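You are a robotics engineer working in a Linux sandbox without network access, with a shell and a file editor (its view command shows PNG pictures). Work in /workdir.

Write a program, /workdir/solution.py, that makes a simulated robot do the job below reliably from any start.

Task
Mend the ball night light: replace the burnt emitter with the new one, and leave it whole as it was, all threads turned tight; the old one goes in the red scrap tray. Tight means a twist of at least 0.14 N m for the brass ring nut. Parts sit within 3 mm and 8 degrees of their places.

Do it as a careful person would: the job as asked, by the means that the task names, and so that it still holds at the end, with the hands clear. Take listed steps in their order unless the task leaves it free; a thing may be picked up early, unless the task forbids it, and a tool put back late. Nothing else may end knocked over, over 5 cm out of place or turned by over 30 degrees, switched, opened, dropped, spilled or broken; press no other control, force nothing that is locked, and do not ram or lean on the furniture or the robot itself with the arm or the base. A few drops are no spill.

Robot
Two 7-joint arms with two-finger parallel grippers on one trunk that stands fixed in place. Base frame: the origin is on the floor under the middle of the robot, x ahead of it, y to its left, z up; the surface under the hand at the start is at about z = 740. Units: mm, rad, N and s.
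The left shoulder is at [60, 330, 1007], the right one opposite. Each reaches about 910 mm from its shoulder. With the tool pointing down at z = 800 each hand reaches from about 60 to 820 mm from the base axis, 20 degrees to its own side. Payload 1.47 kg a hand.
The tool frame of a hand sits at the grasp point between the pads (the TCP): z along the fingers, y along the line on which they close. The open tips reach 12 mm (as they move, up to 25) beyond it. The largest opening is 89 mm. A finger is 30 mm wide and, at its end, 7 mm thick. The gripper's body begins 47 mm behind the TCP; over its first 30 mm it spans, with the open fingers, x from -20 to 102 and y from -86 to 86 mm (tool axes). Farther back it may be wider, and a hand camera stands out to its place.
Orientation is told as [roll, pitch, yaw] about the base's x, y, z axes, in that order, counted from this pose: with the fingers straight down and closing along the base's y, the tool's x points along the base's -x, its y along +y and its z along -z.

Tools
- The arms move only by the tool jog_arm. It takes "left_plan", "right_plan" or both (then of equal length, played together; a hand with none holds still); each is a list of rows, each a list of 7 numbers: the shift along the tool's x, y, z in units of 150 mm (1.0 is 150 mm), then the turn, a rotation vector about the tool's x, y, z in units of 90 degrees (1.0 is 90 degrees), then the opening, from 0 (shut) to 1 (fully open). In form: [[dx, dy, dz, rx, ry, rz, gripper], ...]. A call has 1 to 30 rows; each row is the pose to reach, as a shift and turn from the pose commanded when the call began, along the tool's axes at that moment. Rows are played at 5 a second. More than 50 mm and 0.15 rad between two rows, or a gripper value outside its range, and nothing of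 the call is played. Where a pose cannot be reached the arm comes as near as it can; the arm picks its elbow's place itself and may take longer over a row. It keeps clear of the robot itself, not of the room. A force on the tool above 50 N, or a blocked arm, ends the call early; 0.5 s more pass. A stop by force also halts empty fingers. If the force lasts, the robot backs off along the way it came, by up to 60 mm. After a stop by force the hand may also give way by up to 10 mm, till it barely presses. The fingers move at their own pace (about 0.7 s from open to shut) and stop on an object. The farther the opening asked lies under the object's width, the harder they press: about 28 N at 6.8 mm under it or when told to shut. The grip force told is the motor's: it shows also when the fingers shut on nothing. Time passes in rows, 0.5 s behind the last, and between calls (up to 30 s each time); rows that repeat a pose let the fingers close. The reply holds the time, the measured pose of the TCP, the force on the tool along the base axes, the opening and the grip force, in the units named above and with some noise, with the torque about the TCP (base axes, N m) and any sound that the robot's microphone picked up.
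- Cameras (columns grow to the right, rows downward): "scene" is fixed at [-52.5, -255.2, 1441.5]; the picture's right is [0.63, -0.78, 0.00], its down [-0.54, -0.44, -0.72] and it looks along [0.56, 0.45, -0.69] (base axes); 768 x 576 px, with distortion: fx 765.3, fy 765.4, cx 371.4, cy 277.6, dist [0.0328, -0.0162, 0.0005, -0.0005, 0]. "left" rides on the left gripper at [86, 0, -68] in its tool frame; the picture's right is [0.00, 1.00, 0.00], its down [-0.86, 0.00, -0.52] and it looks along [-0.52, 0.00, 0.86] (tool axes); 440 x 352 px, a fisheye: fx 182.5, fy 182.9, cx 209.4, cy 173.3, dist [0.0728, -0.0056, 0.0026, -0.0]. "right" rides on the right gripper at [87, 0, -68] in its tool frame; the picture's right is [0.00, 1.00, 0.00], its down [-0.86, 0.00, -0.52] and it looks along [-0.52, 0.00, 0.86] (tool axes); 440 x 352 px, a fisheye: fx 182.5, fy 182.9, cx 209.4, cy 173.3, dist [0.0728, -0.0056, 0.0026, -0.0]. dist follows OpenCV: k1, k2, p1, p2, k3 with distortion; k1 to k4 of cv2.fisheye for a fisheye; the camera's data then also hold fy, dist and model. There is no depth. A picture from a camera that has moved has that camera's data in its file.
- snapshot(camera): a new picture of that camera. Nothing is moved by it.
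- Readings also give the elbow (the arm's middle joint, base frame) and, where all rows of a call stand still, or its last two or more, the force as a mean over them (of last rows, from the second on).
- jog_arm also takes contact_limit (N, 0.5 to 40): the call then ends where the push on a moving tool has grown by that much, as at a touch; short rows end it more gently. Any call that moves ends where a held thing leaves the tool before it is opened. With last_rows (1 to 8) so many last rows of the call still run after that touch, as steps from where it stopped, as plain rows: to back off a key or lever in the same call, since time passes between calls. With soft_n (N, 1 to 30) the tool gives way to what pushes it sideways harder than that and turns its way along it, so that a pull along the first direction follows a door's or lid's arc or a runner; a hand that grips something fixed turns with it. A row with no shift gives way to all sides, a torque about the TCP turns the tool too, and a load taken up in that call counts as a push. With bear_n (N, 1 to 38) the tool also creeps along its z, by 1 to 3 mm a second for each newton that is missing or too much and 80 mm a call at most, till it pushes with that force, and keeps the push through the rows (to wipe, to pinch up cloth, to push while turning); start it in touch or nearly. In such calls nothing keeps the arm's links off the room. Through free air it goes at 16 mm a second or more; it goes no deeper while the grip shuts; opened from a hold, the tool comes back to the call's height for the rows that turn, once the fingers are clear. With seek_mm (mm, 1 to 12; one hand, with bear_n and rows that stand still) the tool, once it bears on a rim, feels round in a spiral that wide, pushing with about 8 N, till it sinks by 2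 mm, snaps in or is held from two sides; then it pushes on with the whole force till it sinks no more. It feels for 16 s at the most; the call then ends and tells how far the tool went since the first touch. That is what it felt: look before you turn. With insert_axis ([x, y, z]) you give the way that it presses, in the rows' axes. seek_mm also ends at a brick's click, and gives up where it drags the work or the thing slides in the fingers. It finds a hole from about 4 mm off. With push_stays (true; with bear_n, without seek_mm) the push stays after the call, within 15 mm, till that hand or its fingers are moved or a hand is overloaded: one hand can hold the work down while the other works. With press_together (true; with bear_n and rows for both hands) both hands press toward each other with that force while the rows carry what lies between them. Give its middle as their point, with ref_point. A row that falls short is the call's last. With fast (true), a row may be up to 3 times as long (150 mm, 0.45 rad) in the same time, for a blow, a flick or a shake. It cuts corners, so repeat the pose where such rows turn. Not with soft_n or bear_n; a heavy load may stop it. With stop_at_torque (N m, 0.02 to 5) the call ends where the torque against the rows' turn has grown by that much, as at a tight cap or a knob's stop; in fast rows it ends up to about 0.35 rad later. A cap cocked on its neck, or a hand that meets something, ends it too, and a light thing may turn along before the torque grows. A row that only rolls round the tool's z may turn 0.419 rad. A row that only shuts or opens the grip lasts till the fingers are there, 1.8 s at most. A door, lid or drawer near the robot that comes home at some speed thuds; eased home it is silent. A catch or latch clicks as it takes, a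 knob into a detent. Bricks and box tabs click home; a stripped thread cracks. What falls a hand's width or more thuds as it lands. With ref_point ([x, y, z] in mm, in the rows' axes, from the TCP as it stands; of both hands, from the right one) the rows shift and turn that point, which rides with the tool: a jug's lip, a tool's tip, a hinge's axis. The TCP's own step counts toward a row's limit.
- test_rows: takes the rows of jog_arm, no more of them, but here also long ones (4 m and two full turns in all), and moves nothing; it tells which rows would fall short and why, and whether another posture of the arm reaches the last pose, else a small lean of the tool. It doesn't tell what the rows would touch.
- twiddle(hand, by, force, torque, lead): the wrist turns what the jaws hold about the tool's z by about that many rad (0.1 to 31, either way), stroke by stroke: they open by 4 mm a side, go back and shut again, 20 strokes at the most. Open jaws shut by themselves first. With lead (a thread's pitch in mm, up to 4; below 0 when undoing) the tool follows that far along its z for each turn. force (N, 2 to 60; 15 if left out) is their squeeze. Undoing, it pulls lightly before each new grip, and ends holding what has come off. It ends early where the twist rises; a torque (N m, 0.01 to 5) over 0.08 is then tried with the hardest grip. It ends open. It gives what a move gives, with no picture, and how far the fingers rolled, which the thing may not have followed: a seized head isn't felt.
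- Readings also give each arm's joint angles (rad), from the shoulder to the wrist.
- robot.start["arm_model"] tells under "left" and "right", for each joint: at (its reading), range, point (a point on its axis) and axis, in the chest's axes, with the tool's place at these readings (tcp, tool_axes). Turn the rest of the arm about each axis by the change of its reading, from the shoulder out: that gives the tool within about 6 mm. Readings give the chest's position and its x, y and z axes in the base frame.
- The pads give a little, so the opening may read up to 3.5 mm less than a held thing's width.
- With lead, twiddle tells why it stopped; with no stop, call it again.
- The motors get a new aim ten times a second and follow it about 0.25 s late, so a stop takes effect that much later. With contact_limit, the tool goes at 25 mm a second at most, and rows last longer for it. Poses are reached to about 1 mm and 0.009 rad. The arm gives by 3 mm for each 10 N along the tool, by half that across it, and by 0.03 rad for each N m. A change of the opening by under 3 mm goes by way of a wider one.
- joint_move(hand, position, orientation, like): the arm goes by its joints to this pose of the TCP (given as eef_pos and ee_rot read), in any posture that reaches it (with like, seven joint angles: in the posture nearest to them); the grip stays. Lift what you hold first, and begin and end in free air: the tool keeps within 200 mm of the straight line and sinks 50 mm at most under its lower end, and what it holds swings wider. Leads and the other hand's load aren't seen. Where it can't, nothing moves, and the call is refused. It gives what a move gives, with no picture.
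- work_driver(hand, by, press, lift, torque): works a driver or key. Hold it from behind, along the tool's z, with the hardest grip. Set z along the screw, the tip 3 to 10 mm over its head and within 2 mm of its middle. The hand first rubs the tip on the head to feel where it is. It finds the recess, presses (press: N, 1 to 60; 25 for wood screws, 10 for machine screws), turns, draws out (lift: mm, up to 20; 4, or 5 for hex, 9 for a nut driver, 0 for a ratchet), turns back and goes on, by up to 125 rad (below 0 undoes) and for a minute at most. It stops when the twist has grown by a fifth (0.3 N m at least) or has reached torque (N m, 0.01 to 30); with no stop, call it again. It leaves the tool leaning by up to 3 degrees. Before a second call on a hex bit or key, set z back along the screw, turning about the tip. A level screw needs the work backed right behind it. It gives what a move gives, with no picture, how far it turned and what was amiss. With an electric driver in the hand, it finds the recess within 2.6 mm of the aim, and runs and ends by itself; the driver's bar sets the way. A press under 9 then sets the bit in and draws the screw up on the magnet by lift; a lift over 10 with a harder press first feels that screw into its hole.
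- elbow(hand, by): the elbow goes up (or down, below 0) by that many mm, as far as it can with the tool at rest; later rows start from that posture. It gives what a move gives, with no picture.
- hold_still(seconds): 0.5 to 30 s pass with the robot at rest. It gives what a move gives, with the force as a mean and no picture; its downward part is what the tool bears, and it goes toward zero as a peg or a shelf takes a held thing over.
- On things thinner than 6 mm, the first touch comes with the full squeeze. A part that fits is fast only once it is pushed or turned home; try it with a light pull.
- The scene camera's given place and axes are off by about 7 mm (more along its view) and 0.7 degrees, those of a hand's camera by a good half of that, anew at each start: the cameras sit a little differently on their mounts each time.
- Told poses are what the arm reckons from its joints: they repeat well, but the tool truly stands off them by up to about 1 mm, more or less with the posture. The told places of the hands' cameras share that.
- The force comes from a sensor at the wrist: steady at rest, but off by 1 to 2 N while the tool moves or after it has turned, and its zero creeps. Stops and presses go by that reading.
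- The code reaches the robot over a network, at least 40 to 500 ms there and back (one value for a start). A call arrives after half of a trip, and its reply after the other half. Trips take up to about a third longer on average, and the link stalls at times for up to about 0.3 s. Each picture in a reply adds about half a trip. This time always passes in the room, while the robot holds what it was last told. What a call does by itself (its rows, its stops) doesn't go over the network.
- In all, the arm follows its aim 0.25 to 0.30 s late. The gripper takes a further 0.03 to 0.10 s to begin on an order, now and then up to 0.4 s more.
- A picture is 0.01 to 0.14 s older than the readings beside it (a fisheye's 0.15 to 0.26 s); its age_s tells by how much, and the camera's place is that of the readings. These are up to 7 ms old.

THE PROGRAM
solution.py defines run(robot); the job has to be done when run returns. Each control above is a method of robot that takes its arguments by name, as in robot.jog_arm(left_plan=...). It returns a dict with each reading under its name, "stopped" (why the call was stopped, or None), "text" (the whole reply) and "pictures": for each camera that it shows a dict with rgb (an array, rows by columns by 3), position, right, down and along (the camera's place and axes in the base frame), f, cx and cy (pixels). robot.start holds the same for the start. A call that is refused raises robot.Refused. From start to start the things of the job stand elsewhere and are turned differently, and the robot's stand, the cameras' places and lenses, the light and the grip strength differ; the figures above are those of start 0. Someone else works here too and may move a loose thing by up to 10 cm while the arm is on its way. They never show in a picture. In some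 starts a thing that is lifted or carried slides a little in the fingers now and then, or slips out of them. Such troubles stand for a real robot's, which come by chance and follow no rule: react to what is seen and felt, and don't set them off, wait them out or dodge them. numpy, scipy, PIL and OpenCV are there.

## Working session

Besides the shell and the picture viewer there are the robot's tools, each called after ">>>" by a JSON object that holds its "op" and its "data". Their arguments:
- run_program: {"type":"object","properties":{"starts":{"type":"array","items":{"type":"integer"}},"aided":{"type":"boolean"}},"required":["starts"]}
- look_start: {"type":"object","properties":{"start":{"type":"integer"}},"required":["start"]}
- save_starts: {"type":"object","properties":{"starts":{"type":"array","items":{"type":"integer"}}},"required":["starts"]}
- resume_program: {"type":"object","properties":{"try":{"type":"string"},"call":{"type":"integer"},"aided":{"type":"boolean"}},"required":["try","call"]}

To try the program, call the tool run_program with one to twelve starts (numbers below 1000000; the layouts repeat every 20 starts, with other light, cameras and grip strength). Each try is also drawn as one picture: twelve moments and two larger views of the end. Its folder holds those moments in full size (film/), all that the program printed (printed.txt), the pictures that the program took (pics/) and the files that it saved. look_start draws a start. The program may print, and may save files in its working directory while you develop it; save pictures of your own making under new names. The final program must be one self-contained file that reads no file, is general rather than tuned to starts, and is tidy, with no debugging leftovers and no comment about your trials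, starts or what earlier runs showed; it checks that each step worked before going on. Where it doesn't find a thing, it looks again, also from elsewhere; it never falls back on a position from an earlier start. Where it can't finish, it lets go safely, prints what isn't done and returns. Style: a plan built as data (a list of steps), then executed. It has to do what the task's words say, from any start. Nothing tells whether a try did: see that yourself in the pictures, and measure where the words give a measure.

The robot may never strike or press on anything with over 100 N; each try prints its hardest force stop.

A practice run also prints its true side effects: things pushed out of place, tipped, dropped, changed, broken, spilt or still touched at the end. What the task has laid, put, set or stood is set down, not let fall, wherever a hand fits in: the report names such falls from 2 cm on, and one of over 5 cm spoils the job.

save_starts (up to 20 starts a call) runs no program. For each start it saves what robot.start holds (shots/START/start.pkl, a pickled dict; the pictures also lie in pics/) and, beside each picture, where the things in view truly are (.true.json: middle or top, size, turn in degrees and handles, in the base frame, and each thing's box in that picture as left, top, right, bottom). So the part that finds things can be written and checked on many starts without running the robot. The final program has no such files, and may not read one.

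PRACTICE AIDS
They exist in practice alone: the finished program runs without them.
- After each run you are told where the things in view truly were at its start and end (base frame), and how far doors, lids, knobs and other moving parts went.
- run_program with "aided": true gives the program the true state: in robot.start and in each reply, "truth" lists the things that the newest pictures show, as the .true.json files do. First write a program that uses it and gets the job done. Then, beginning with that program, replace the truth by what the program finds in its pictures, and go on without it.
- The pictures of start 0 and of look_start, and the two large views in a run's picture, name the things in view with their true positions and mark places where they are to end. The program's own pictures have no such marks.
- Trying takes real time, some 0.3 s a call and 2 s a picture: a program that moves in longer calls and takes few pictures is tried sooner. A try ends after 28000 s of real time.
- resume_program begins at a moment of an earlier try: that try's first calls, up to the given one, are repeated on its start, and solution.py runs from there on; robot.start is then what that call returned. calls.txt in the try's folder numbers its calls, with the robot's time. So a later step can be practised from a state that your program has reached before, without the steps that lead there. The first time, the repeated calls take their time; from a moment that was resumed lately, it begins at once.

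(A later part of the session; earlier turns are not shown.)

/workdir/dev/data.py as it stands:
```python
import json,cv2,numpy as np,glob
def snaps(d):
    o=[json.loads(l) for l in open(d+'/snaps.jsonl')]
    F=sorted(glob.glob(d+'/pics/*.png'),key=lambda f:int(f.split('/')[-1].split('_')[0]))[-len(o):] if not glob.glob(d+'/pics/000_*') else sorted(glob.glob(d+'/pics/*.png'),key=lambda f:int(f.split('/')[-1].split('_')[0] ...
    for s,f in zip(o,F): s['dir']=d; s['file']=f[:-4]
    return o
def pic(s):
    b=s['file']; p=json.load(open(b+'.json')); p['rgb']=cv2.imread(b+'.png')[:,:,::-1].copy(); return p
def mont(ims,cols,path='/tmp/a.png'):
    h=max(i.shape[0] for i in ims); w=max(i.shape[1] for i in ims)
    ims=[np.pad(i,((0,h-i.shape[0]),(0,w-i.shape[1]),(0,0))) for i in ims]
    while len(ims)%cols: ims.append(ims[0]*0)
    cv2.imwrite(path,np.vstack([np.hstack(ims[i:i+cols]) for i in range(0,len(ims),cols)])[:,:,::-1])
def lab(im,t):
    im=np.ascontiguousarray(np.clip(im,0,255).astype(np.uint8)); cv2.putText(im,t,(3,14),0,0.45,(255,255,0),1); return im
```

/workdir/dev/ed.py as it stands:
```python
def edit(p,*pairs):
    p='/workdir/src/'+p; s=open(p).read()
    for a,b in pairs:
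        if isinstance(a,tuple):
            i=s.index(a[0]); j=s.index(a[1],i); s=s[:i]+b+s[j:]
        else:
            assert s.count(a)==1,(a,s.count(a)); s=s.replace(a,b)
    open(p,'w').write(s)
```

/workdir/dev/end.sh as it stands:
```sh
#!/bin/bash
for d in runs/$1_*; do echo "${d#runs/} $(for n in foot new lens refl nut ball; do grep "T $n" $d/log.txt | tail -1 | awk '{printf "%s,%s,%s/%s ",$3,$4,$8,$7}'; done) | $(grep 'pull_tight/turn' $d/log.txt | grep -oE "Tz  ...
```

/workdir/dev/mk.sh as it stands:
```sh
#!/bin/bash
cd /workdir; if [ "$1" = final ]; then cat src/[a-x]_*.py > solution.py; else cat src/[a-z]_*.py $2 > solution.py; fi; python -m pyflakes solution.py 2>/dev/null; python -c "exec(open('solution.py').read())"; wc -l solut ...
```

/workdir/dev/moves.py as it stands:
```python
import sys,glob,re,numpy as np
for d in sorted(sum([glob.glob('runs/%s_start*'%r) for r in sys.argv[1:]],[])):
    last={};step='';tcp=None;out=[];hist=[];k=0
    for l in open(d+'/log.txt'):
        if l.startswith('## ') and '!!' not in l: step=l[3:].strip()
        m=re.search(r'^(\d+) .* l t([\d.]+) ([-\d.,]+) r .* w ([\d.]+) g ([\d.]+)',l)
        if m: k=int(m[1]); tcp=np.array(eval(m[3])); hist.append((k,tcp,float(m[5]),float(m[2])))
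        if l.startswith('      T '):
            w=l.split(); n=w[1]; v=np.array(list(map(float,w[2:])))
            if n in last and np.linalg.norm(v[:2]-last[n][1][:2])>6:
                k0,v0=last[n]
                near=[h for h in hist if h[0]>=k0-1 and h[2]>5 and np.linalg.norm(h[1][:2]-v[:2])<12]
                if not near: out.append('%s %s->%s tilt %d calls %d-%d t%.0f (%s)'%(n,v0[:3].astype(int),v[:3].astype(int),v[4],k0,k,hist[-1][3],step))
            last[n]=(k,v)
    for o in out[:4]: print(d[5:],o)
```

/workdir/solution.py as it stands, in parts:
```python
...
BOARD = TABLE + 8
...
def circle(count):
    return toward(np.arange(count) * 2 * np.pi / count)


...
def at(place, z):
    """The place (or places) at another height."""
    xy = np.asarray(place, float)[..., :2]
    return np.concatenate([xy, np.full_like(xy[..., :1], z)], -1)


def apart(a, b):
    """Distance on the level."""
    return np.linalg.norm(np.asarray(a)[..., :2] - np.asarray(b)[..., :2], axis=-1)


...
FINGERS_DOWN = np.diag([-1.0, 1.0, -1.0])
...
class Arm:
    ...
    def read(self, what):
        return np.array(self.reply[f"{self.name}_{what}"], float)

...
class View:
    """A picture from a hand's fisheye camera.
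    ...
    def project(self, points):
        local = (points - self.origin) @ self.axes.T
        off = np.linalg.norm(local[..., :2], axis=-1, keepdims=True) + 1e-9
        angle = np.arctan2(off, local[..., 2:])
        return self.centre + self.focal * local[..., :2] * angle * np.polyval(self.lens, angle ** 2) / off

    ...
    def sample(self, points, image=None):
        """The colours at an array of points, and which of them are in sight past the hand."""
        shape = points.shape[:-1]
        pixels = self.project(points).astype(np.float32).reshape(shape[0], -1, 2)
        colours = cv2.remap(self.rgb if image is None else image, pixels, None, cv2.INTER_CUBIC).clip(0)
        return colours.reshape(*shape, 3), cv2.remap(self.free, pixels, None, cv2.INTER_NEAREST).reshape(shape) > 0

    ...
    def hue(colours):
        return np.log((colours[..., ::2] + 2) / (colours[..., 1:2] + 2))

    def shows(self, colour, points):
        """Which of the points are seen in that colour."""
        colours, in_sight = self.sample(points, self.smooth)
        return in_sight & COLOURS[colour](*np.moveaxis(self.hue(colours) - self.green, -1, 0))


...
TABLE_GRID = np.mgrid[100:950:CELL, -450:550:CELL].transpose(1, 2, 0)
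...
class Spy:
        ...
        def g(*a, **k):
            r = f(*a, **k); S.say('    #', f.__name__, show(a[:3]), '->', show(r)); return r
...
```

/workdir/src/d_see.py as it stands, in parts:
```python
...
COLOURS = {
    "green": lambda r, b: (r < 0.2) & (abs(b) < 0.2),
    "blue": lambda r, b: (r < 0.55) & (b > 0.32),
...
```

```bash
cd /workdir; dev/end.sh 035; python dev/moves.py 035 | cut -c1-200; grep -B6 -A1 '## !!' runs/035_start89/log.txt | cut -c1-170 | head -50
```

```text
035_start100 383,83,786/0 383,83,795/0 382,83,784/0 383,83,775/0 382,83,814/0  | .12 .15 .17 .22 
035_start101 349,54,748/0 349,54,786/0 349,54,796/0 349,54,784/0 349,54,775/0 349,54,814/0  | .01 .14 .18 .19 .21 .21 
035_start102 446,212,748/0 446,212,786/0 446,211,795/0 446,212,784/0 446,212,775/0 446,212,814/0  | .13 .18 .2 .21 .22 
035_start103 392,108,748/0 392,108,786/0 393,108,795/0 392,109,784/0 392,108,775/0 392,109,814/0  | .13 .17 .17 .21 .2 .32 
035_start104 425,117,786/0 425,117,795/0 425,118,784/0 425,117,775/0 425,118,814/0  | .1 .15 .19 .22 
035_start105 408,100,748/0 408,100,786/0 408,98,795/0 408,100,784/0 408,100,775/0 408,100,814/0  | .15 .18 .22 
035_start106 450,63,748/0 450,63,786/0 451,63,795/0 450,63,784/0 450,63,775/0 450,63,814/0  | .13 .16 .19 .14 .14 .23 
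035_start107 401,94,748/0 401,94,786/0 402,93,796/0 401,93,784/0 401,94,775/0 401,93,814/0  | .17 .18 .23 
035_start114 371,16,748/0 371,16,786/0 371,16,796/0 371,16,784/0 371,16,775/0 371,16,814/0  | .14 .17 .16 .2 .24 
035_start152 690,41,748/0 690,41,786/0 690,41,796/0 690,41,784/0 690,41,775/0 690,41,814/0  | .13 .17 .18 .23 
035_start85 408,99,748/0 408,99,786/0 408,98,795/0 408,99,784/0 408,99,775/0 408,99,814/0  | .12 .15 .17 .13 .07 .07 .09 .1 .19 .19 .35 
035_start89 375,99,748/0 375,99,786/0 375,99,796/0 376,99,784/0 375,99,775/0 376,99,814/0  | .14 .16 .2 .21 
035_start103 ball [444 211 768]->[513 271 767] tilt 158 calls 32-93 t169 (take off the lens)
035_start114 lens [417 207 754]->[471 249 754] tilt 0 calls 120-172 t282 (put back the lens)
035_start152 burnt [ 753 -126  829]->[ 701 -172  759] tilt 0 calls 139-146 t292 (put the burnt emitter in the scrap tray)
035_start89 ball [427 201 768]->[493 168 768] tilt 0 calls 32-97 t175 (take off the reflector)
71 unscrew/comes_free  l t138.8 374.6,99.2,815.1 r 0.002,0.002,0.669 F -0.3,-0.1,-1.3 Tz -0.01 w 50.3 g 15.6 j7 0.3,0.0,0.3,2.5,-0.0,0.6,-1.8  
    # roomiest_pose  ring [404. -12. 748.] -> [404. -12. 773.] 0.52 [-0. -0.]
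72 unscrew/put_aside/travel  l t140.3 374,98.5,873.1 r 0.003,0.002,0.669 F 0,0.2,-1.4 Tz 0.01 w 50.3 g 15.6 j7 0.3,-0.1,0.3,2.5,0.1,0.8,-1.9  
73 unscrew/put_aside/travel  l t142.1 404.1,-12.2,872.9 r -0.002,-0.004,0.515 F -0.7,0,-0.2 Tz 0.0 w 50.3 g 15.0 j7 0.4,0.2,0.4,2.1,-0.1,0.9,-1.8  
74 snap  unscrew/put_aside
      T nut 405 -13 856 -15 1 848
## !! Could not unscrew the ring nut: something lies in the way
    # roomiest_pose  ring [454.  16. 748.] -> [454.  16. 773.] 0.63 [-0. -0.]
75 recover/put_aside/travel  l t143.7 454,16.5,873.4 r 0,-0.004,0.627 F -0.4,-0.2,-1 Tz -0.01 w 50.3 g 16.0 j7 0.3,0.2,0.3,2.0,-0.1,0.9,-1.8  
76 snap  recover/put_aside
      T nut 455 16 857 -8 1 848
## !! Could not unscrew the ring nut: something lies in the way
    # roomiest_pose  ring [374. 270. 748.] -> [374. 270. 773.] 1.11 [-0. -0.]
--
102 take_off/put_aside/travel  l t182.7 375.1,99.1,864.9 r 0.003,-0.004,0.672 F -0.5,0.2,-0.1 Tz 0.0 w 31.2 g 17.2 j7 0.3,-0.1,0.3,2.5,0.0,0.8,-1.9  
103 take_off/put_aside/travel  l t184.5 504,166.3,863.2 r 0,0.002,0.942 F 0.3,-0.2,-1 Tz -0.01 w 31.2 g 17.1 j7 0.2,0.2,0.2,2.2,-0.0,0.8,-1.8  
104 snap  take_off/put_aside
      T lens 375 98 802 -100 0 796
      T reflector 505 166 852 -84 0 833
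      T burnt 375 98 793 -100 0 786
## !! Could not take off the reflector: something lies in the way
    # roomiest_pose  reflector [454. -40. 748.] -> [454. -40. 778.] 0.55 [-0. -0.]
105 recover/put_aside/travel  l t187.3 453.7,-40,864.2 r 0,0.002,0.548 F -0.8,-0.1,1.1 Tz -0.01 w 31.2 g 16.4 j7 0.4,0.4,0.4,1.9,-0.2,0.9,-1.7  
106 snap  recover/put_aside
      T reflector 454 -41 853 -106 0 834
## !! Could not take off the reflector: something lies in the way
    # roomiest_pose  reflector [452. 318. 748.] -> [452. 318. 778.] 1.27 [-0. -0.]
--
299 snap_on/press  l t510.9 375.3,99.7,844.7 r 0.002,-0.007,0.668 F -1.7,0.1,5.8 Tz 0.0 w 39.8 g 15.8 j7 0.3,-0.1,0.3,2.5,0.0,0.7,-1.9 {'bear_n': 7} 
300 snap_on/press  l t511.7 375.2,100,844.7 r 0,-0.005,0.668 F 0.2,-0.8,2.3 Tz 0.0 w 39.8 g 15.6 j7 0.3,-0.1,0.3,2.5,0.0,0.7,-1.9  
301 snap_on/leave_fitted/release  l t512.8 374.5,100.4,843 r 0,-0.005,0.668 F 0,0.3,0 Tz 0.0 w 57.7 g 0.1 j7 0.3,-0.1,0.3,2.5,0.0,0.7,-1.9  
## take the hand clear
302 withdraw/travel  l t514.1 374.2,100.5,884.9 r -0.002,-0.005,0.668 F 0.1,-0.2,-0.7 Tz -0.01 w 57.7 g 0.1 j7 0.3,-0.2,0.3,2.5,0.1,0.8,-1.9  
303 withdraw/travel  l t515.6 374.9,100.3,952.4 r -0.002,0.001,0.668 F 0,0.2,-0.1 Tz -0.01 w 88.5 g 0.0 j7 0.3,-0.3,0.3,2.3,0.1,1.0,-1.9  
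## !! The night light is mended.
304 snap  
```

```bash
cd /workdir && sed -n '/## snap on the ball/,$p' runs/035_start103/log.txt | grep -v 'look_at\|fit_place\|tray_in\|/travel ' | sed 's/ j7 [-0-9.,]*//; s/ r [-0-9.,]*//' | cut -c1-170 | head -150
```

```text
## snap on the ball
      T foot 392 108 770 -54 0 748
      T reflector 392 109 803 -54 0 784
      T new 392 108 793 126 0 786
      T nut 392 108 783 35 0 775
      T burnt 481 -35 759 -61 0 752
    # find_spots  ball  -> [513.  271.7 748. ]
    # roomiest_pose  ball [512.7 271.9 748. ] -> [512.7 271.9 781. ] 1.17 [-0. -0.]
258 snap_on/pick/descend  l t430.3 512.4,272,781.2 F 0.2,-0.1,0.1 Tz 0.0 w 60.1 g 0.0 {'contact_limit': 4} 
259 snap_on/pick/grip  l t431.9 512.4,272,781.5 F 0,0.3,0.2 Tz -0.01 w 39.7 g 26.9  
260 snap_on/pick/lift/comes_free  l t433.5 512.4,272.2,790.7 F 0.4,0.2,-0.1 Tz -0.01 w 39.7 g 27.2  
263 snap  snap_on/set_on/find_lamp
      T ball 393 108 867 -95 158 839
265 snap_on/set_on/lower/touch_down/descend  l t440.6 392.4,108.9,858.9 F 0.2,-0.2,-0.1 Tz 0.0 w 39.7 g 27.4 {'contact_limit': 4} 
266 snap_on/set_on/lower/touch_down  l t442.1 392.6,108.6,855.5 F 0.2,-0.2,1.2 Tz -0.01 w 39.7 g 27.2 {'contact_limit': 2} ['stopped in row 5 (left hand): the force on th
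267 snap_on/set_on/lower/touch_down  l t443.3 392.2,108.8,855.5 F 0.2,-0.3,1 Tz 0.0 w 39.7 g 27.0 {'contact_limit': 2} ['stopped in row 3 (left hand): the force on the to
    # touch_down  [392.1 108.9 846.7] -> 8.80
268 snap_on/press  l t445.9 393.6,108,854.7 F -0.2,0.8,7 Tz 0.0 w 39.7 g 27.0 {'bear_n': 7} 
269 snap_on/press  l t446.7 392.6,108.4,855.2 F 1.3,0,2.2 Tz 0.0 w 39.7 g 27.7  
    # roomiest_pose  ball [440. 214. 748.] -> [440. 214. 781.] 1.00 [-0. -0.]
272 snap  snap_on/put_aside
      T ball 440 215 866 -78 158 838
      T burnt 481 -36 759 -61 0 752
274 snap_on/put_aside/set_down/lower/touch_down/descend  l t454.8 439.6,214.5,793.1 F 0.1,-0.1,0.3 Tz 0.01 w 39.7 g 26.9 {'contact_limit': 4} 
275 snap_on/put_aside/set_down/lower/touch_down  l t457.4 439.9,214.4,781.5 F -0.2,0,0.3 Tz 0.0 w 39.7 g 27.3 {'contact_limit': 2} ['stopped in row 10 (left hand): the fo
    # touch_down  [440.  214.  781.2] -> 0.30
276 snap_on/put_aside/set_down/release  l t458.4 439.9,214.4,781.4 F -0.2,0.2,0.1 Tz 0.0 w 58.0 g 0.1  
      T ball 440 214 767 -78 158 739
    # darkest_spot  [439.9 214.9 748. ] -> 6.60 -0.35 0.06 0.93
    # darkest_spot  [439.9 214.9 748. ] -> 3.59 -0.35 0.09 0.93
    # darkest_spot  [439.9 214.9 748. ] -> 1.49 -0.24 0.00 0.97
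    # darkest_spot  [439.9 214.9 748. ] -> 1.12 0.93 0.25 -0.27
    # darkest_spot  [439.9 214.9 748. ] -> 1.99 -0.34 0.12 0.93
    # darkest_spot  [439.9 214.9 748. ] -> 7.11 -0.47 0.04 0.88
    # roomiest_pose  ball [440.2 215.5 748. ] -> [440.2 215.5 781. ] 3.06 [-0. -0.]
296 snap_on/right_ball/roll_ball/pick/descend  l t491.4 440.1,215.1,780.7 F -0.3,-0.1,-0.1 Tz 0.0 w 60.1 g 0.1 {'contact_limit': 4} 
297 snap_on/right_ball/roll_ball/pick/grip  l t493.1 440,215.2,781 F -0.3,-0.2,-0.1 Tz 0.0 w 39.7 g 24.8  
298 snap_on/right_ball/roll_ball/pick/lift/comes_free  l t494.7 439.6,215.2,791.4 F -0.4,-0.3,-0.1 Tz 0.0 w 39.7 g 24.5  
301 snap_on/right_ball/roll_ball/set_down/lower/touch_down/descend  l t503.3 431.6,217.4,789.7 F 0.1,-0.1,-0.2 Tz 0.0 w 39.7 g 24.4 {'contact_limit': 4} 
302 snap_on/right_ball/roll_ball/set_down/lower/touch_down  l t505.7 431.9,217.3,778.7 F 0,0.1,0.9 Tz 0.0 w 39.7 g 24.8 {'contact_limit': 2} ['stopped in row 10 (left han
    # touch_down  [432.  217.5 777.8] -> 0.94
303 snap_on/right_ball/roll_ball/set_down/release  l t506.7 431.8,217.2,778.6 F 0.1,-0.1,0.2 Tz 0.01 w 58.0 g 0.0  
      T ball 448 213 768 -91 142 736
    # roomiest_pose  ball [447.7 213.8 748. ] -> [447.7 213.8 781. ] 2.85 [-0. -0.]
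310 snap_on/right_ball/roll_ball/pick/descend  l t521.5 447.5,214.2,781 F 0.1,-0.2,0.1 Tz 0.01 w 60.1 g 0.2 {'contact_limit': 4} 
311 snap_on/right_ball/roll_ball/pick/grip  l t523.2 447.5,214.1,781.2 F 0.1,0,0.2 Tz 0.01 w 39.7 g 24.4  
312 snap_on/right_ball/roll_ball/pick/lift/comes_free  l t524.8 448.2,213.7,790.5 F 0,-0.2,-0.2 Tz 0.01 w 39.7 g 24.5  
315 snap_on/right_ball/roll_ball/set_down/lower/touch_down/descend  l t533.7 440.1,216.1,790.1 F 0.2,-0.6,-0.1 Tz 0.04 w 39.7 g 24.4 {'contact_limit': 4} 
316 snap_on/right_ball/roll_ball/set_down/lower/touch_down  l t536.3 440,216,778.4 F -0.1,0.2,0.3 Tz -0.03 w 39.7 g 24.8 {'contact_limit': 2} ['stopped in row 10 (left ha
    # touch_down  [440.3 216.1 777.9] -> 0.45
317 snap_on/right_ball/roll_ball/set_down/release  l t537.3 440,216,778.3 F 0.1,0.3,0.2 Tz -0.03 w 58.0 g 0.1  
      T ball 449 213 768 -103 103 739
    # roomiest_pose  ball [448.4 213.1 748. ] -> [448.4 213.1 781. ] 2.85 [-0. -0.]
322 snap_on/right_ball/roll_ball/pick/descend  l t551.2 448.7,213.5,781 F 0.2,0,-0.1 Tz 0.0 w 60.1 g 0.0 {'contact_limit': 4} 
323 snap_on/right_ball/roll_ball/pick/grip  l t552.9 448.7,213.4,781.4 F 0,0.3,0.1 Tz 0.0 w 39.7 g 24.3  
324 snap_on/right_ball/roll_ball/pick/lift/comes_free  l t554.5 448.6,213.7,791.2 F -0.1,-0.1,-0.1 Tz -0.01 w 39.7 g 24.3  
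327 snap_on/right_ball/roll_ball/set_down/lower/touch_down/descend  l t563.2 441.1,215.9,790.4 F -0.1,0.5,0 Tz -0.05 w 39.7 g 24.4 {'contact_limit': 4} 
328 snap_on/right_ball/roll_ball/set_down/lower/touch_down  l t565.8 441.2,216.4,778.8 F 0.1,-0.5,0.3 Tz 0.02 w 39.7 g 24.1 {'contact_limit': 2} ['stopped in row 10 (left
    # touch_down  [440.6 216.  778.3] -> 0.53
329 snap_on/right_ball/roll_ball/set_down/release  l t567 441.1,216.3,778.8 F 0.1,0.1,-0.2 Tz 0.0 w 58.0 g 0.1  
      T ball 452 219 768 -115 68 735
    # roomiest_pose  ball [451.5 219.  748. ] -> [451.5 219.  781. ] 2.87 [-0. -0.]
336 snap_on/right_ball/roll_ball/pick/descend  l t581.8 451,218.6,780.4 F 0.2,-0.3,0 Tz -0.01 w 60.1 g 0.1 {'contact_limit': 4} 
337 snap_on/right_ball/roll_ball/pick/grip  l t583.5 451,218.5,781.5 F 0.2,-0.3,0.3 Tz -0.01 w 39.3 g 22.3  
338 snap_on/right_ball/roll_ball/pick/lift/comes_free  l t585.1 451.1,218.9,790.8 F 0.3,0.3,0 Tz -0.01 w 39.3 g 21.7  
341 snap_on/right_ball/roll_ball/set_down/lower/touch_down/descend  l t593.7 443.2,220.7,789.6 F -0.1,0.3,-0.1 Tz -0.02 w 39.3 g 21.9 {'contact_limit': 4} 
342 snap_on/right_ball/roll_ball/set_down/lower/touch_down  l t596.5 443.6,221.2,776.3 F -0.3,-0.1,0.7 Tz 0.0 w 39.3 g 22.0 {'contact_limit': 2} ['stopped in row 11 (left
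    # touch_down  [443.6 221.  777.5] -> -1.19
343 snap_on/right_ball/roll_ball/set_down/release  l t597.5 443.5,221.1,776.3 F 0,-0.5,-0.1 Tz 0.04 w 58.0 g 0.2  
## !! Could not snap on the ball: the ball has not snapped on
344 recover  l t598.5 443.6,221.4,776.3 F -0.2,-0.2,0.1 Tz 0.02 w 64.0 g 0.1  
345 recover  l t600.5 443.5,221,861.7 F -0.1,-0.4,-0.1 Tz 0.03 w 64.0 g 0.0  
347 snap  take_stock/find_lamp
      T ball 454 221 768 -134 38 736
    # roomiest_pose  ball [454.  221.6 748. ] -> [454.  221.6 781. ] 1.03 [-0. -0.]
357 snap_on/pick/descend  l t617.9 454.2,221.5,780.9 F 0.2,0.1,0 Tz -0.01 w 60.1 g 0.0 {'contact_limit': 4} 
358 snap_on/pick/grip  l t619.4 454.2,221.5,781 F 0.4,0.3,-0.3 Tz 0.0 w 39.7 g 27.3  
359 snap_on/pick/lift/comes_free  l t621 453.9,221.5,790.9 F 0.6,-0.2,-0.3 Tz -0.01 w 39.7 g 27.6  
362 snap  snap_on/set_on/find_lamp
      T ball 392 109 868 -152 38 835
364 snap_on/set_on/lower/touch_down/descend  l t627.7 392,109.2,858.2 F 0.2,-0.1,-0.1 Tz 0.0 w 39.7 g 27.1 {'contact_limit': 4} 
365 snap_on/set_on/lower/touch_down  l t629.1 392.3,109.1,854.9 F 0,-0.2,1 Tz 0.0 w 39.7 g 27.1 {'contact_limit': 2} ['stopped in row 4 (left hand): the force on the tool
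366 snap_on/set_on/lower/touch_down  l t630.1 392.4,109.1,854.9 F -0.4,0.1,0.5 Tz -0.01 w 39.7 g 26.8 {'contact_limit': 2} ['stopped in row 2 (left hand): the force on th
    # touch_down  [392.5 109.5 846.4] -> 8.50
367 snap_on/press  l t632.7 394.1,108.6,854.5 F -0.4,0.1,6.6 Tz 0.0 w 39.7 g 27.3 {'bear_n': 7} 
368 snap_on/press  l t633.5 393.4,108.9,854.8 F 0.4,-1,2.4 Tz 0.0 w 39.7 g 27.1  
    # roomiest_pose  ball [440. 214. 748.] -> [440. 214. 781.] 1.00 [-0. -0.]
371 snap  snap_on/put_aside
      T ball 439 214 867 -135 39 834
373 snap_on/put_aside/set_down/lower/touch_down/descend  l t641.6 439.1,214.5,791.9 F 0.1,-0.1,0 Tz 0.01 w 39.7 g 27.2 {'contact_limit': 4} 
374 snap_on/put_aside/set_down/lower/touch_down  l t644.1 439.9,213.9,780.9 F 0.1,-0.2,0.8 Tz 0.0 w 39.7 g 27.0 {'contact_limit': 2} ['stopped in row 10 (left hand): the 
    # touch_down  [440.  214.  780.9] -> 0.00
375 snap_on/put_aside/set_down/release  l t645.1 439.9,213.9,780.9 F 0.2,-0.1,0 Tz 0.0 w 58.0 g 0.0  
      T ball 440 212 768 -135 38 735
    # darkest_spot  [439.6 213.7 748. ] -> 1.21 -0.76 -0.64 -0.15
    # darkest_spot  [439.6 213.7 748. ] -> 1.11 -0.50 -0.87 -0.02
    # darkest_spot  [439.6 213.7 748. ] -> 1.08 0.09 -0.99 -0.15
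    # darkest_spot  [439.6 213.7 748. ] -> 1.04 0.82 0.57 -0.02
    # darkest_spot  [439.6 213.7 748. ] -> 1.18 0.71 0.71 -0.02
    # darkest_spot  [439.6 213.7 748. ] -> 1.13 -0.93 0.34 -0.15
    # roomiest_pose  ball [440.  213.7 748. ] -> [440.  213.7 781. ] 2.84 [-0. -0.]
395 snap_on/right_ball/roll_ball/pick/descend  l t677.9 439.8,213.6,781.4 F 0,-0.1,0.4 Tz 0.01 w 60.1 g 0.0 {'contact_limit': 4} 
396 snap_on/right_ball/roll_ball/pick/grip  l t679.6 439.8,213.6,781.4 F -0.2,-0.1,0.3 Tz 0.01 w 39.3 g 22.1  
397 snap_on/right_ball/roll_ball/pick/lift/comes_free  l t681.2 439.9,213.6,791.1 F 0,-0.4,0.2 Tz 0.0 w 39.3 g 22.2  
400 snap_on/right_ball/roll_ball/set_down/lower/touch_down/descend  l t689.4 431.3,216.6,790.3 F 0.1,0,0.2 Tz -0.01 w 39.3 g 21.2 {'contact_limit': 4} 
401 snap_on/right_ball/roll_ball/set_down/lower/touch_down  l t692.1 431.4,216.2,777.5 F 0.2,0.2,0 Tz -0.02 w 39.3 g 21.9 {'contact_limit': 2} ['stopped in row 11 (left h
    # touch_down  [431.4 216.2 778.1] -> -0.55
402 snap_on/right_ball/roll_ball/set_down/release  l t693.1 431.4,216.2,777.5 F 0.3,0,-0.1 Tz -0.01 w 58.0 g 0.0  
      T ball 439 210 768 -143 0 748
    # darkest_spot  [439.3 211.2 748. ] -> 1.15 -0.76 -0.64 -0.15
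    # darkest_spot  [439.3 211.2 748. ] -> 1.15 -0.48 -0.83 -0.27
    # darkest_spot  [439.3 211.2 748. ] -> 1.10 0.17 -0.98 -0.02
    # darkest_spot  [439.3 211.2 748. ] -> 1.07 0.93 0.25 -0.27
    # darkest_spot  [439.3 211.2 748. ] -> 1.17 0.41 0.87 -0.27
    # darkest_spot  [439.3 211.2 748. ] -> 1.08 -0.09 1.00 -0.02
    # roomiest_pose  ball [439.4 211.2 748. ] -> [439.4 211.2 781. ] 2.84 [-0. -0.]
422 snap_on/right_ball/roll_ball/pick/descend  l t729.3 439,211.4,781.3 F -0.1,-0.4,-0.3 Tz 0.0 w 60.1 g 0.0 {'contact_limit': 4} 
423 snap_on/right_ball/roll_ball/pick/grip  l t730.9 440.1,211.2,781.2 F -0.5,-0.4,-0.1 Tz -0.01 w 39.7 g 24.4  
424 snap_on/right_ball/roll_ball/pick/lift/comes_free  l t732.5 439.5,211,791.4 F -0.4,0.4,-0.3 Tz -0.02 w 39.7 g 24.1  
427 snap_on/right_ball/roll_ball/set_down/lower/touch_down/descend  l t740.8 431.6,213.9,789.2 F -0.3,-0.3,0 Tz 0.05 w 39.7 g 25.0 {'contact_limit': 4} 
428 snap_on/right_ball/roll_ball/set_down/lower/touch_down  l t743.6 431.6,213.5,776.3 F 0,0.1,0.4 Tz -0.01 w 39.7 g 25.0 {'contact_limit': 2} ['stopped in row 11 (left h
    # touch_down  [431.1 213.6 777.8] -> -1.48
429 snap_on/right_ball/roll_ball/set_down/release  l t744.8 431.6,213.4,776.3 F -0.1,0,0 Tz 0.0 w 58.0 g 0.0  
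      T ball 439 209 768 -138 38 735
    # darkest_spot  [439.6 210.4 748. ] -> 1.09 -0.76 -0.64 -0.15
    # darkest_spot  [439.6 210.4 748. ] -> 1.13 -0.57 -0.81 -0.15
    # darkest_spot  [439.6 210.4 748. ] -> 1.06 0.00 -1.00 -0.02
    # darkest_spot  [439.6 210.4 748. ] -> 1.02 0.91 0.42 -0.02
    # darkest_spot  [439.6 210.4 748. ] -> 1.11 0.64 0.77 -0.02
    # darkest_spot  [439.6 210.4 748. ] -> 1.04 -0.93 0.34 -0.15
    # roomiest_pose  ball [439.1 209.7 748. ] -> [439.1 209.7 781. ] 2.83 [-0. -0.]
449 snap_on/right_ball/roll_ball/pick/descend  l t781.3 439.1,209.4,781 F 0,0.3,0.3 Tz 0.01 w 60.1 g 0.0 {'contact_limit': 4} 
450 snap_on/right_ball/roll_ball/pick/grip  l t783 439,209.4,781 F -0.1,0,0.2 Tz 0.01 w 39.7 g 27.6  
451 snap_on/right_ball/roll_ball/pick/lift/comes_free  l t784.6 439.1,210,791.2 F 0,0.2,-0.3 Tz 0.0 w 39.7 g 27.0  
454 snap_on/right_ball/roll_ball/set_down/lower/touch_down/descend  l t792.9 431.1,212.6,789.9 F -0.3,0.1,0.3 Tz 0.01 w 39.7 g 26.7 {'contact_limit': 4} 
455 snap_on/right_ball/roll_ball/set_down/lower/touch_down  l t795.5 430.1,212.3,778.2 F 0.3,-0.1,0.5 Tz 0.02 w 39.7 g 27.3 {'contact_limit': 2} ['stopped in row 10 (left
    # touch_down  [430.8 212.7 777.9] -> 0.30
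456 snap_on/right_ball/roll_ball/set_down/release  l t796.5 430.1,212.2,778.2 F 0,0,0.2 Tz 0.0 w 58.0 g 0.0  
      T ball 437 209 768 -114 83 737
    # darkest_spot  [437.3 210.  748. ] -> 1.15 -0.76 -0.64 -0.15
    # darkest_spot  [437.3 210.  748. ] -> 1.12 -0.49 -0.86 -0.15
    # darkest_spot  [437.3 210.  748. ] -> 1.65 0.97 -0.26 -0.02
    # darkest_spot  [437.3 210.  748. ] -> 2.37 0.94 -0.34 -0.02
    # darkest_spot  [437.3 210.  748. ] -> 1.18 0.64 0.77 -0.02
    # darkest_spot  [437.3 210.  748. ] -> 1.06 0.00 1.00 -0.02
    # roomiest_pose  ball [437.1 209.7 748. ] -> [437.1 209.7 781. ] 1.26 [-0. -0.]
476 snap_on/right_ball/roll_ball/pick/descend  l t830.4 437,209.5,780.9 F 0,0.3,-0.2 Tz 0.02 w 60.1 g 0.1 {'contact_limit': 4} 
477 snap_on/right_ball/roll_ball/pick/grip  l t832.1 436.9,209.4,781 F 0.1,0,-0.1 Tz 0.01 w 39.3 g 27.1  
478 snap_on/right_ball/roll_ball/pick/lift/comes_free  l t833.7 437.1,209.4,790.6 F -0.1,-0.1,-0.2 Tz 0.01 w 39.3 g 27.5  
481 snap_on/right_ball/roll_ball/set_down/lower/touch_down/descend  l t843.3 437.9,210,792.9 F 0.2,-0.6,0.3 Tz 0.01 w 39.3 g 27.5 {'contact_limit': 4} 
```

```bash
cd /workdir && cat > dev/e45.py <<'E'
import json,sys,glob,pickle
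sys.path.insert(0,'dev')
import data
exec(open('/workdir/solution.py').read())
ims=[]
for d in ['runs/035_start89']:
    for s in data.snaps(d):
        if s['cam']!='left' or 'file' not in s or not s['tag'].endswith('put_aside'): continue
        p=data.pic(s); axes=Rotation.from_euler('xyz',s['rot']).as_matrix()@FINGERS_DOWN
        v=View(p,np.array(s['tcp']),axes,s['w'],np.array(s['mount']))
        r={22:11,24:12,32:19.8,40:20,52:25.8}; r=r[min(r,key=lambda w:abs(w-1-s['w']))]
        pts=at(TABLE_GRID[apart(TABLE_GRID,s['tcp'])<r+8],BOARD); g=v.shows('green',pts)
        c,ins=v.sample(pts,v.smooth); h=v.hue(c)-v.green
        print(s['k'],g.mean().round(3),ins.mean(),v.green,np.percentile(h,[1,50,99],axis=0).round(2).T.tolist(),c.min(0))
        im=(255*(p['rgb']/255)**.7).astype(np.uint8); im=cv2.resize(im,None,fx=2,fy=2)
        for q in v.project(pts[~g]): cv2.circle(im,(2*q).astype(int).tolist(),1,(255,0,0),-1)
        if g.mean()<.99: ims.append(data.lab(im[150:600,200:650],str(s['k'])))
data.mont(ims,4)
E
dev/mk.sh final; OMP_NUM_THREADS=1 python dev/e45.py
```

```text
1219 solution.py
26 1.0 1.0 [-0.3151653  -0.24366005] [[-0.03, 0.01, 0.04], [-0.04, 0.01, 0.04]] [35.905132 52.21199  39.278545]
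74 0.89 1.0 [-0.32564425 -0.2632836 ] [[-0.23, -0.09, 0.0], [-0.28, -0.12, -0.01]] [ 8.599401 16.52477   8.926572]
76 0.94 1.0 [-0.31185052 -0.254137  ] [[-0.2, -0.09, 0.0], [-0.26, -0.11, -0.01]] [11.548852 19.930738 11.653328]
78 1.0 1.0 [-0.3195088  -0.23475234] [[-0.05, 0.01, 0.04], [-0.02, 0.01, 0.05]] [41.86721  61.20368  47.251503]
104 0.437 1.0 [-0.2996508  -0.23429906] [[-0.07, 0.31, 0.4], [-0.08, 0.04, 0.13]] [28.677794 41.083717 28.972075]
106 0.916 1.0 [-0.33079156 -0.26241368] [[-0.18, -0.07, 0.03], [-0.26, -0.13, -0.02]] [10.667786 18.330812  9.312154]
108 1.0 1.0 [-0.29585794 -0.22561729] [[-0.07, -0.02, 0.02], [-0.04, 0.0, 0.03]] [41.128704 60.286526 45.894943]
138 1.0 1.0 [-0.3179034  -0.24496502] [[-0.05, -0.0, 0.03], [-0.03, 0.01, 0.04]] [36.88685  53.754105 41.451675]
```

View /tmp/a.png

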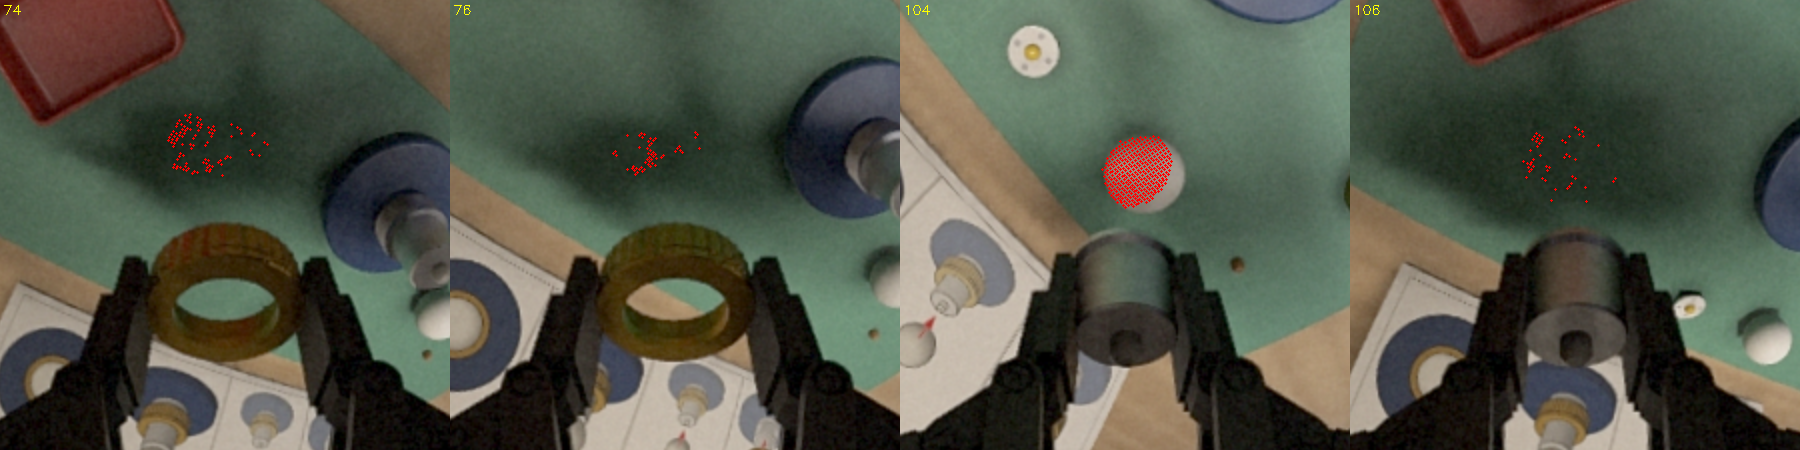

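```bash
cd /workdir && python - <<'E'
exec(open('/workdir/dev/ed.py').read())
edit('d_see.py',('(r < 0.2) & (abs(b) < 0.2)','(r < 0.2) & (b < 0.2) & (b > -0.4)'))
E
for s in 85 102; do echo == $s; grep 'T foot\|^##\|turn_nut\|regrip_nut/grip\|T nut' runs/035_start$s/log.txt | sed 's/ j7 [-0-9.,]*//; s/ g [0-9.]*//' | cut -c1-150 | grep -v '^## \(get\|find\|lay\|have\)'; done
```

```text
== 85
## take off the ball
## unscrew the ring nut
37 unscrew/turn_nut  l t78.6 408.1,99,800.7 r -0.002,0.004,2.766 F -0.7,0.5,2.7 Tz -0.04 w 52.1  
38 unscrew/turn_nut  l t82.5 408,99.3,801.2 r 0,0.002,-1.466 F -0.3,-0.3,0.3 Tz 0.02 w 52.1  
42 unscrew/regrip_nut/grip  l t89.7 408.4,99.4,801.8 r 0.002,-0.006,0.721 F 0.7,-0.6,0 Tz 0.01 w 51.4  
44 unscrew/turn_nut  l t94.9 407.4,99.3,802.2 r 0,0,2.766 F 0.6,0.5,2.6 Tz -0.04 w 51.4  
45 unscrew/turn_nut  l t98.8 407.8,98.4,802.4 r 0.003,-0.002,-1.468 F 0.6,-2.8,2.4 Tz -0.03 w 51.4  
49 unscrew/regrip_nut/grip  l t106.4 408,99,802 r -0.002,0,0.716 F 0,-0.2,0 Tz 0.0 w 50.8  
51 unscrew/turn_nut  l t111.4 407.7,99,802.5 r -0.002,0,2.766 F -0.9,0.4,2.6 Tz -0.02 w 50.8  
52 unscrew/turn_nut  l t115.3 408,98.6,803 r -0.002,0,-1.463 F -1.1,0.3,2.6 Tz -0.04 w 50.8  
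56 unscrew/regrip_nut/grip  l t122.6 407.7,98.8,802.8 r -0.001,-0.002,0.718 F 1.1,-0.8,-0.1 Tz -0.01 w 50.4  
58 unscrew/turn_nut  l t127.6 408.2,98.8,803.3 r -0.004,-0.002,2.769 F -0.1,0.1,0.5 Tz -0.02 w 50.4  
59 unscrew/turn_nut  l t131.5 407.9,99.3,803.8 r -0.004,-0.002,-1.463 F -0.1,-0.2,0.1 Tz 0.0 w 50.4  
63 unscrew/regrip_nut/grip  l t139 407.7,98.8,803.8 r -0.002,-0.003,0.714 F -0.3,-0.1,0 Tz -0.01 w 51.1  
65 unscrew/turn_nut  l t144 408,98.8,804.3 r -0.003,0,2.765 F -0.2,0.2,0.3 Tz 0.01 w 51.1  
66 unscrew/turn_nut  l t147.9 408.4,99.1,804.3 r -0.003,0,-1.466 F 0,-0.1,0.2 Tz -0.01 w 51.1  
70 unscrew/regrip_nut/grip  l t155.1 408.2,99.4,804.5 r -0.002,-0.002,0.714 F 0,-0.3,-0.1 Tz 0.0 w 51.4  
      T nut 377 210 856 -1 1 848
## take off the reflector
      T nut 379 210 756 -1 0 748
## take off the lens
## put the burnt emitter in the scrap tray
## plug in the new emitter
## put back the lens
## put back the reflector
## screw the ring nut tight
      T nut 408 98 856 -14 0 848
209 screw_on/regrip_nut/grip  l t404.4 408.1,98.5,805.3 r 0,0,-1.473 F -0.3,0.7,2.8 Tz -0.01 w 51.1  
210 screw_on/turn_nut  l t408.4 408,98.7,804.8 r 0.002,0,2.763 F -0.4,0.7,2.9 Tz 0.02 w 51.1 {'stop_at_torque': 0.12} 
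211 screw_on/turn_nut  l t412.3 408.3,98.9,804.4 r -0.001,0.003,0.71 F -0.6,0.8,2.8 Tz 0.02 w 50.8 {'stop_at_torque': 0.12} 
215 screw_on/regrip_nut/grip  l t419.3 408,98.4,804 r 0.004,-0.002,-1.47 F 0.8,-0.2,-0.1 Tz 0.0 w 50.4  
216 screw_on/turn_nut  l t423.2 407.9,99,803.6 r 0.005,-0.004,2.766 F -0.1,0.6,0 Tz -0.03 w 50.4 {'stop_at_torque': 0.12} 
217 screw_on/turn_nut  l t428 408.4,99,803.1 r 0,0.005,0.717 F 0.7,0.6,-0.2 Tz 0.02 w 50.4 {'stop_at_torque': 0.12} 
221 screw_on/regrip_nut/grip  l t435.9 408,98.3,802.8 r 0.005,-0.004,-1.471 F 0,0.1,0 Tz 0.02 w 51.1  
222 screw_on/turn_nut  l t439.8 407.8,98.9,802.3 r 0.005,0,2.763 F 0.3,0.5,0.2 Tz -0.03 w 51.1 {'stop_at_torque': 0.12} 
223 screw_on/turn_nut  l t443.7 408.3,98.8,801.8 r 0,-0.002,0.716 F 2.2,1.6,-0.1 Tz 0.02 w 51.1 {'stop_at_torque': 0.12} 
227 screw_on/regrip_nut/grip  l t450.7 408.1,98.7,801.5 r 0.002,-0.002,-1.47 F -0.6,0,-0.4 Tz 0.0 w 51.4  
228 screw_on/turn_nut  l t454.6 408.2,98.4,801.1 r 0.002,-0.002,2.766 F -0.1,-0.2,0.2 Tz 0.03 w 51.4 {'stop_at_torque': 0.12} 
229 screw_on/turn_nut  l t458.5 408.2,98.4,800.6 r 0.002,-0.002,0.712 F -0.3,0,-0.2 Tz -0.01 w 51.4 {'stop_at_torque': 0.12} 
233 screw_on/regrip_nut/grip  l t465.9 408.1,98.2,801.4 r -0.002,0.003,-1.468 F -1.2,0.2,2.3 Tz 0.0 w 52.1  
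234 screw_on/turn_nut  l t468 408,98.3,801.2 r -0.002,-0.002,-2.292 F -0.9,0.8,2.9 Tz 0.02 w 52.1 {'stop_at_torque': 0.12} 
235 screw_on/turn_nut  l t470.1 408,98.4,801 r -0.001,-0.002,-3.121 F -0.9,0.5,2.7 Tz 0.03 w 52.1 {'stop_at_torque': 0.12} 
239 screw_on/regrip_nut/grip  l t476.2 408,98.4,799.8 r -0.002,-0.003,-1.472 F 0.3,0,0.2 Tz 0.0 w 52.1  
240 screw_on/turn_nut  l t478.7 408,98.4,799.7 r -0.002,-0.004,-1.929 F 0.3,0.3,0 Tz -0.1 w 52.1 {'stop_at_torque': 0.1} ['stopped in row 9 (left hand
244 screw_on/pull_tight/regrip_nut/grip  l t483.7 408,98.2,799.7 r 0.002,0,-1.93 F 0,-0.5,0 Tz -0.01 w 52.1  
245 screw_on/pull_tight/turn_nut  l t485.3 407.9,98.2,799.7 r 0.004,0,-1.986 F -0.4,-0.5,0.3 Tz 0.12 w 52.1  
246 screw_on/pull_tight/turn_nut  l t486.8 407.9,98.3,799.6 r 0.003,0,-2.044 F -0.7,0,0 Tz 0.15 w 52.1  
247 screw_on/pull_tight/turn_nut  l t489.2 407.9,98.3,799.6 r 0.004,0,-2.106 F 0,-0.3,0 Tz 0.17 w 52.1  
248 screw_on/pull_tight/turn_nut  l t490.6 407.5,98.6,799.6 r 0.004,-0.002,-2.166 F 0.5,-0.7,-3 Tz 0.13 w 52.1  
249 screw_on/pull_tight/turn_nut  l t492.2 408.2,98.9,799.6 r 0.004,-0.001,-2.226 F 0.2,2.4,-2.6 Tz 0.07 w 52.1  
250 screw_on/pull_tight/turn_nut  l t493.7 408.2,98.7,799.6 r 0.004,-0.002,-2.285 F 0.2,0,-3.4 Tz 0.07 w 52.1  
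251 screw_on/pull_tight/turn_nut  l t495.2 408.1,99.3,799.7 r 0.003,-0.004,-2.348 F -0.1,0.3,-3.3 Tz 0.09 w 52.1  
252 screw_on/pull_tight/turn_nut  l t496.7 408,99.2,799.7 r 0.003,0,-2.407 F -1.1,0.1,-0.3 Tz 0.1 w 52.1  
253 screw_on/pull_tight/turn_nut  l t498.2 408,99.3,799.7 r 0.003,-0.002,-2.466 F 0,-0.1,-0.5 Tz 0.19 w 52.1  
254 screw_on/pull_tight/turn_nut  l t499.7 408,99.4,799.7 r 0.003,-0.002,-2.522 F -0.6,-0.3,-0.3 Tz 0.19 w 52.1  
258 screw_on/regrip_nut/grip  l t505.9 408.2,98.6,800.5 r 0.002,-0.002,-1.473 F -0.3,-0.1,0 Tz 0.0 w 52.1  
259 screw_on/turn_nut  l t507.1 408.1,98.6,800.5 r 0.002,-0.002,-1.492 F 0.2,0.2,-0.4 Tz -0.25 w 52.1 {'stop_at_torque': 0.1} ['stopped in row 2 (left
263 screw_on/pull_tight/regrip_nut/grip  l t512.1 408.2,98.7,800.5 r 0.003,-0.002,-1.482 F 0,0.1,0 Tz 0.0 w 52.1  
264 screw_on/pull_tight/turn_nut  l t513.6 408.2,98.8,800.5 r 0.001,-0.002,-1.531 F 0,0.3,0 Tz 0.35 w 52.1  
## snap on the ball
      T foot 408 99 770 -126 0 748
      T nut 408 99 783 -31 0 775
## take the hand clear
## !! The night light is mended.
== 102
## take off the ball
## unscrew the ring nut
37 unscrew/turn_nut  l t70.8 446.1,211,800.5 r 0.002,-0.002,3.055 F -2.7,-0.3,3.6 Tz -0.03 w 51.6  
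38 unscrew/turn_nut  l t74.6 446.6,210.8,801 r 0,0.002,-1.178 F 0.8,-2.2,2.1 Tz -0.01 w 51.6  
42 unscrew/regrip_nut/grip  l t81.1 446.7,211.3,800.5 r 0,-0.004,1.005 F 0.1,0,0 Tz 0.01 w 50.8  
44 unscrew/turn_nut  l t85.8 446.3,211.5,801 r 0.002,-0.002,3.055 F 0.2,0.5,0.3 Tz 0.0 w 50.8  
45 unscrew/turn_nut  l t89.6 446.5,211.3,801.5 r 0.002,-0.002,-1.181 F 1.6,-1.9,0 Tz -0.02 w 50.8  
49 unscrew/regrip_nut/grip  l t95.9 446.8,211.6,802.6 r 0,0,1 F -0.7,0.3,2.6 Tz -0.02 w 50.8  
51 unscrew/turn_nut  l t100.6 445.9,211.3,803.2 r 0,0.002,3.049 F -0.6,0.3,2.8 Tz -0.02 w 50.8  
52 unscrew/turn_nut  l t104.3 446.7,210.7,803.7 r 0.001,0.002,-1.182 F 1.9,-2.7,1.6 Tz -0.03 w 50.4  
56 unscrew/regrip_nut/grip  l t111.2 446.2,210.9,803.2 r -0.002,0,1.005 F 0.3,-0.3,0.1 Tz 0.0 w 51.6  
58 unscrew/turn_nut  l t115.9 446.5,211,803.7 r -0.002,0,3.053 F 0,-0.1,3.5 Tz -0.02 w 51.6  
59 unscrew/turn_nut  l t119.7 446.4,211.5,804.1 r 0,0,-1.178 F -0.3,-0.4,3.3 Tz -0.02 w 51.6  
63 unscrew/regrip_nut/grip  l t126.8 446.8,211.5,804.5 r 0.002,-0.002,1.002 F -0.1,-0.2,2.5 Tz 0.0 w 52.0  
65 unscrew/turn_nut  l t131.4 446.4,211.5,805 r 0.002,0,3.053 F -0.5,-0.1,3.1 Tz -0.02 w 52.0  
66 unscrew/turn_nut  l t135.2 446.9,211.5,805.1 r 0.004,-0.002,-1.18 F 1,-2.1,2.7 Tz 0.01 w 52.0  
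70 unscrew/regrip_nut/grip  l t142 446.7,211.7,804.6 r 0.003,0,1.005 F 0.3,0,-0.1 Tz 0.01 w 52.0  
      T nut 380 118 857 10 0 848
## take off the reflector
      T nut 380 118 756 10 0 748
## take off the lens
## put the burnt emitter in the scrap tray
      T foot 446 212 770 -69 0 748
## plug in the new emitter
## put back the lens
## put back the reflector
## screw the ring nut tight
      T nut 445 212 856 26 0 848
206 screw_on/regrip_nut/grip  l t365.5 445.6,212.1,805.5 r 0.002,-0.002,-1.182 F -1.6,-0.6,0.2 Tz -0.01 w 52.0  
207 screw_on/turn_nut  l t369.3 446.4,211.4,805.1 r 0,-0.002,3.049 F 1.5,-2,0.4 Tz 0.02 w 52.0 {'stop_at_torque': 0.12} 
208 screw_on/turn_nut  l t373 445.7,210.9,804.7 r 0,0.001,1.004 F -1.6,-2.3,0.8 Tz 0.01 w 52.0 {'stop_at_torque': 0.12} 
212 screw_on/regrip_nut/grip  l t380.1 445.7,211.9,804.2 r 0.002,0.001,-1.178 F 0.3,-0.1,-0.8 Tz 0.0 w 51.2  
213 screw_on/turn_nut  l t383.8 446.2,211.4,803.8 r 0,0.002,3.053 F 0.1,0,0.7 Tz -0.02 w 51.2 {'stop_at_torque': 0.12} 
214 screw_on/turn_nut  l t387.5 445.5,211,803.2 r 0,0,0.998 F -2.5,-1.6,0 Tz 0.02 w 51.2 {'stop_at_torque': 0.12} 
218 screw_on/regrip_nut/grip  l t393.9 445.8,211.6,803.5 r -0.004,-0.002,-1.178 F -1.2,0,2 Tz -0.02 w 50.4  
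219 screw_on/turn_nut  l t397.6 446.2,211.5,802.9 r 0,-0.002,3.051 F 0.6,-0.1,0.5 Tz -0.01 w 50.4 {'stop_at_torque': 0.12} 
220 screw_on/turn_nut  l t401.4 445.7,211.1,802.4 r 0,-0.002,1.002 F -2.8,-1.7,0.2 Tz 0.01 w 50.4 {'stop_at_torque': 0.12} 
224 screw_on/regrip_nut/grip  l t408.2 445.9,211.2,802 r -0.003,0,-1.178 F -0.5,-0.2,-0.2 Tz 0.01 w 50.8  
225 screw_on/turn_nut  l t412 445.6,211.4,801.5 r 0,0.002,3.054 F -0.9,0.4,0.3 Tz -0.03 w 50.8 {'stop_at_torque': 0.12} 
226 screw_on/turn_nut  l t415.7 445.8,211.5,801.1 r -0.002,0,1.005 F 0.1,0,-0.6 Tz 0.03 w 50.8 {'stop_at_torque': 0.12} 
230 screw_on/regrip_nut/grip  l t423.4 445.7,211.3,800.2 r 0.001,-0.002,-1.178 F 1.7,-1.2,-3.7 Tz 0.03 w 51.6  
231 screw_on/turn_nut  l t426.1 445.5,211.3,800.1 r 0,0,-2.004 F 1.4,-0.2,-3.3 Tz 0.0 w 51.6 {'stop_at_torque': 0.12} 
232 screw_on/turn_nut  l t428 445.8,211.7,800 r -0.002,-0.002,-2.827 F 0.4,0.7,-2.9 Tz -0.01 w 51.6 {'stop_at_torque': 0.12} 
236 screw_on/regrip_nut/grip  l t433.9 445.8,211.2,800 r 0,-0.002,-1.183 F -0.5,-0.2,-0.2 Tz 0.0 w 50.8  
237 screw_on/turn_nut  l t437.4 445.6,211.2,799.8 r 0,-0.002,-1.981 F 0,0.5,0.3 Tz -0.13 w 50.8 {'stop_at_torque': 0.1} ['stopped in row 13 (left hand
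241 screw_on/pull_tight/regrip_nut/grip  l t441.9 445.9,212.4,799.9 r -0.002,0,-1.97 F -0.2,0.3,0.3 Tz 0.01 w 50.8  
242 screw_on/pull_tight/turn_nut  l t443.3 445.9,212.3,799.9 r -0.003,-0.001,-2.03 F -0.3,-0.1,0.3 Tz 0.13 w 50.8  
243 screw_on/pull_tight/turn_nut  l t444.6 445.9,212.3,799.9 r -0.004,-0.002,-2.089 F -0.2,-0.3,0.3 Tz 0.18 w 50.8  
244 screw_on/pull_tight/turn_nut  l t446 446,212.3,799.9 r -0.003,-0.002,-2.145 F -0.1,-0.1,0.4 Tz 0.2 w 50.8  
245 screw_on/pull_tight/turn_nut  l t447.3 446,212.3,799.9 r -0.003,-0.002,-2.201 F 0.1,-0.2,0.3 Tz 0.21 w 50.8  
246 screw_on/pull_tight/turn_nut  l t448.6 446,212.3,799.9 r -0.003,-0.002,-2.265 F 0,-0.3,0.3 Tz 0.22 w 50.8  
## snap on the ball
      T foot 446 212 770 -87 0 748
      T nut 446 212 783 9 0 775
## take the hand clear
## !! The night light is mended.
```

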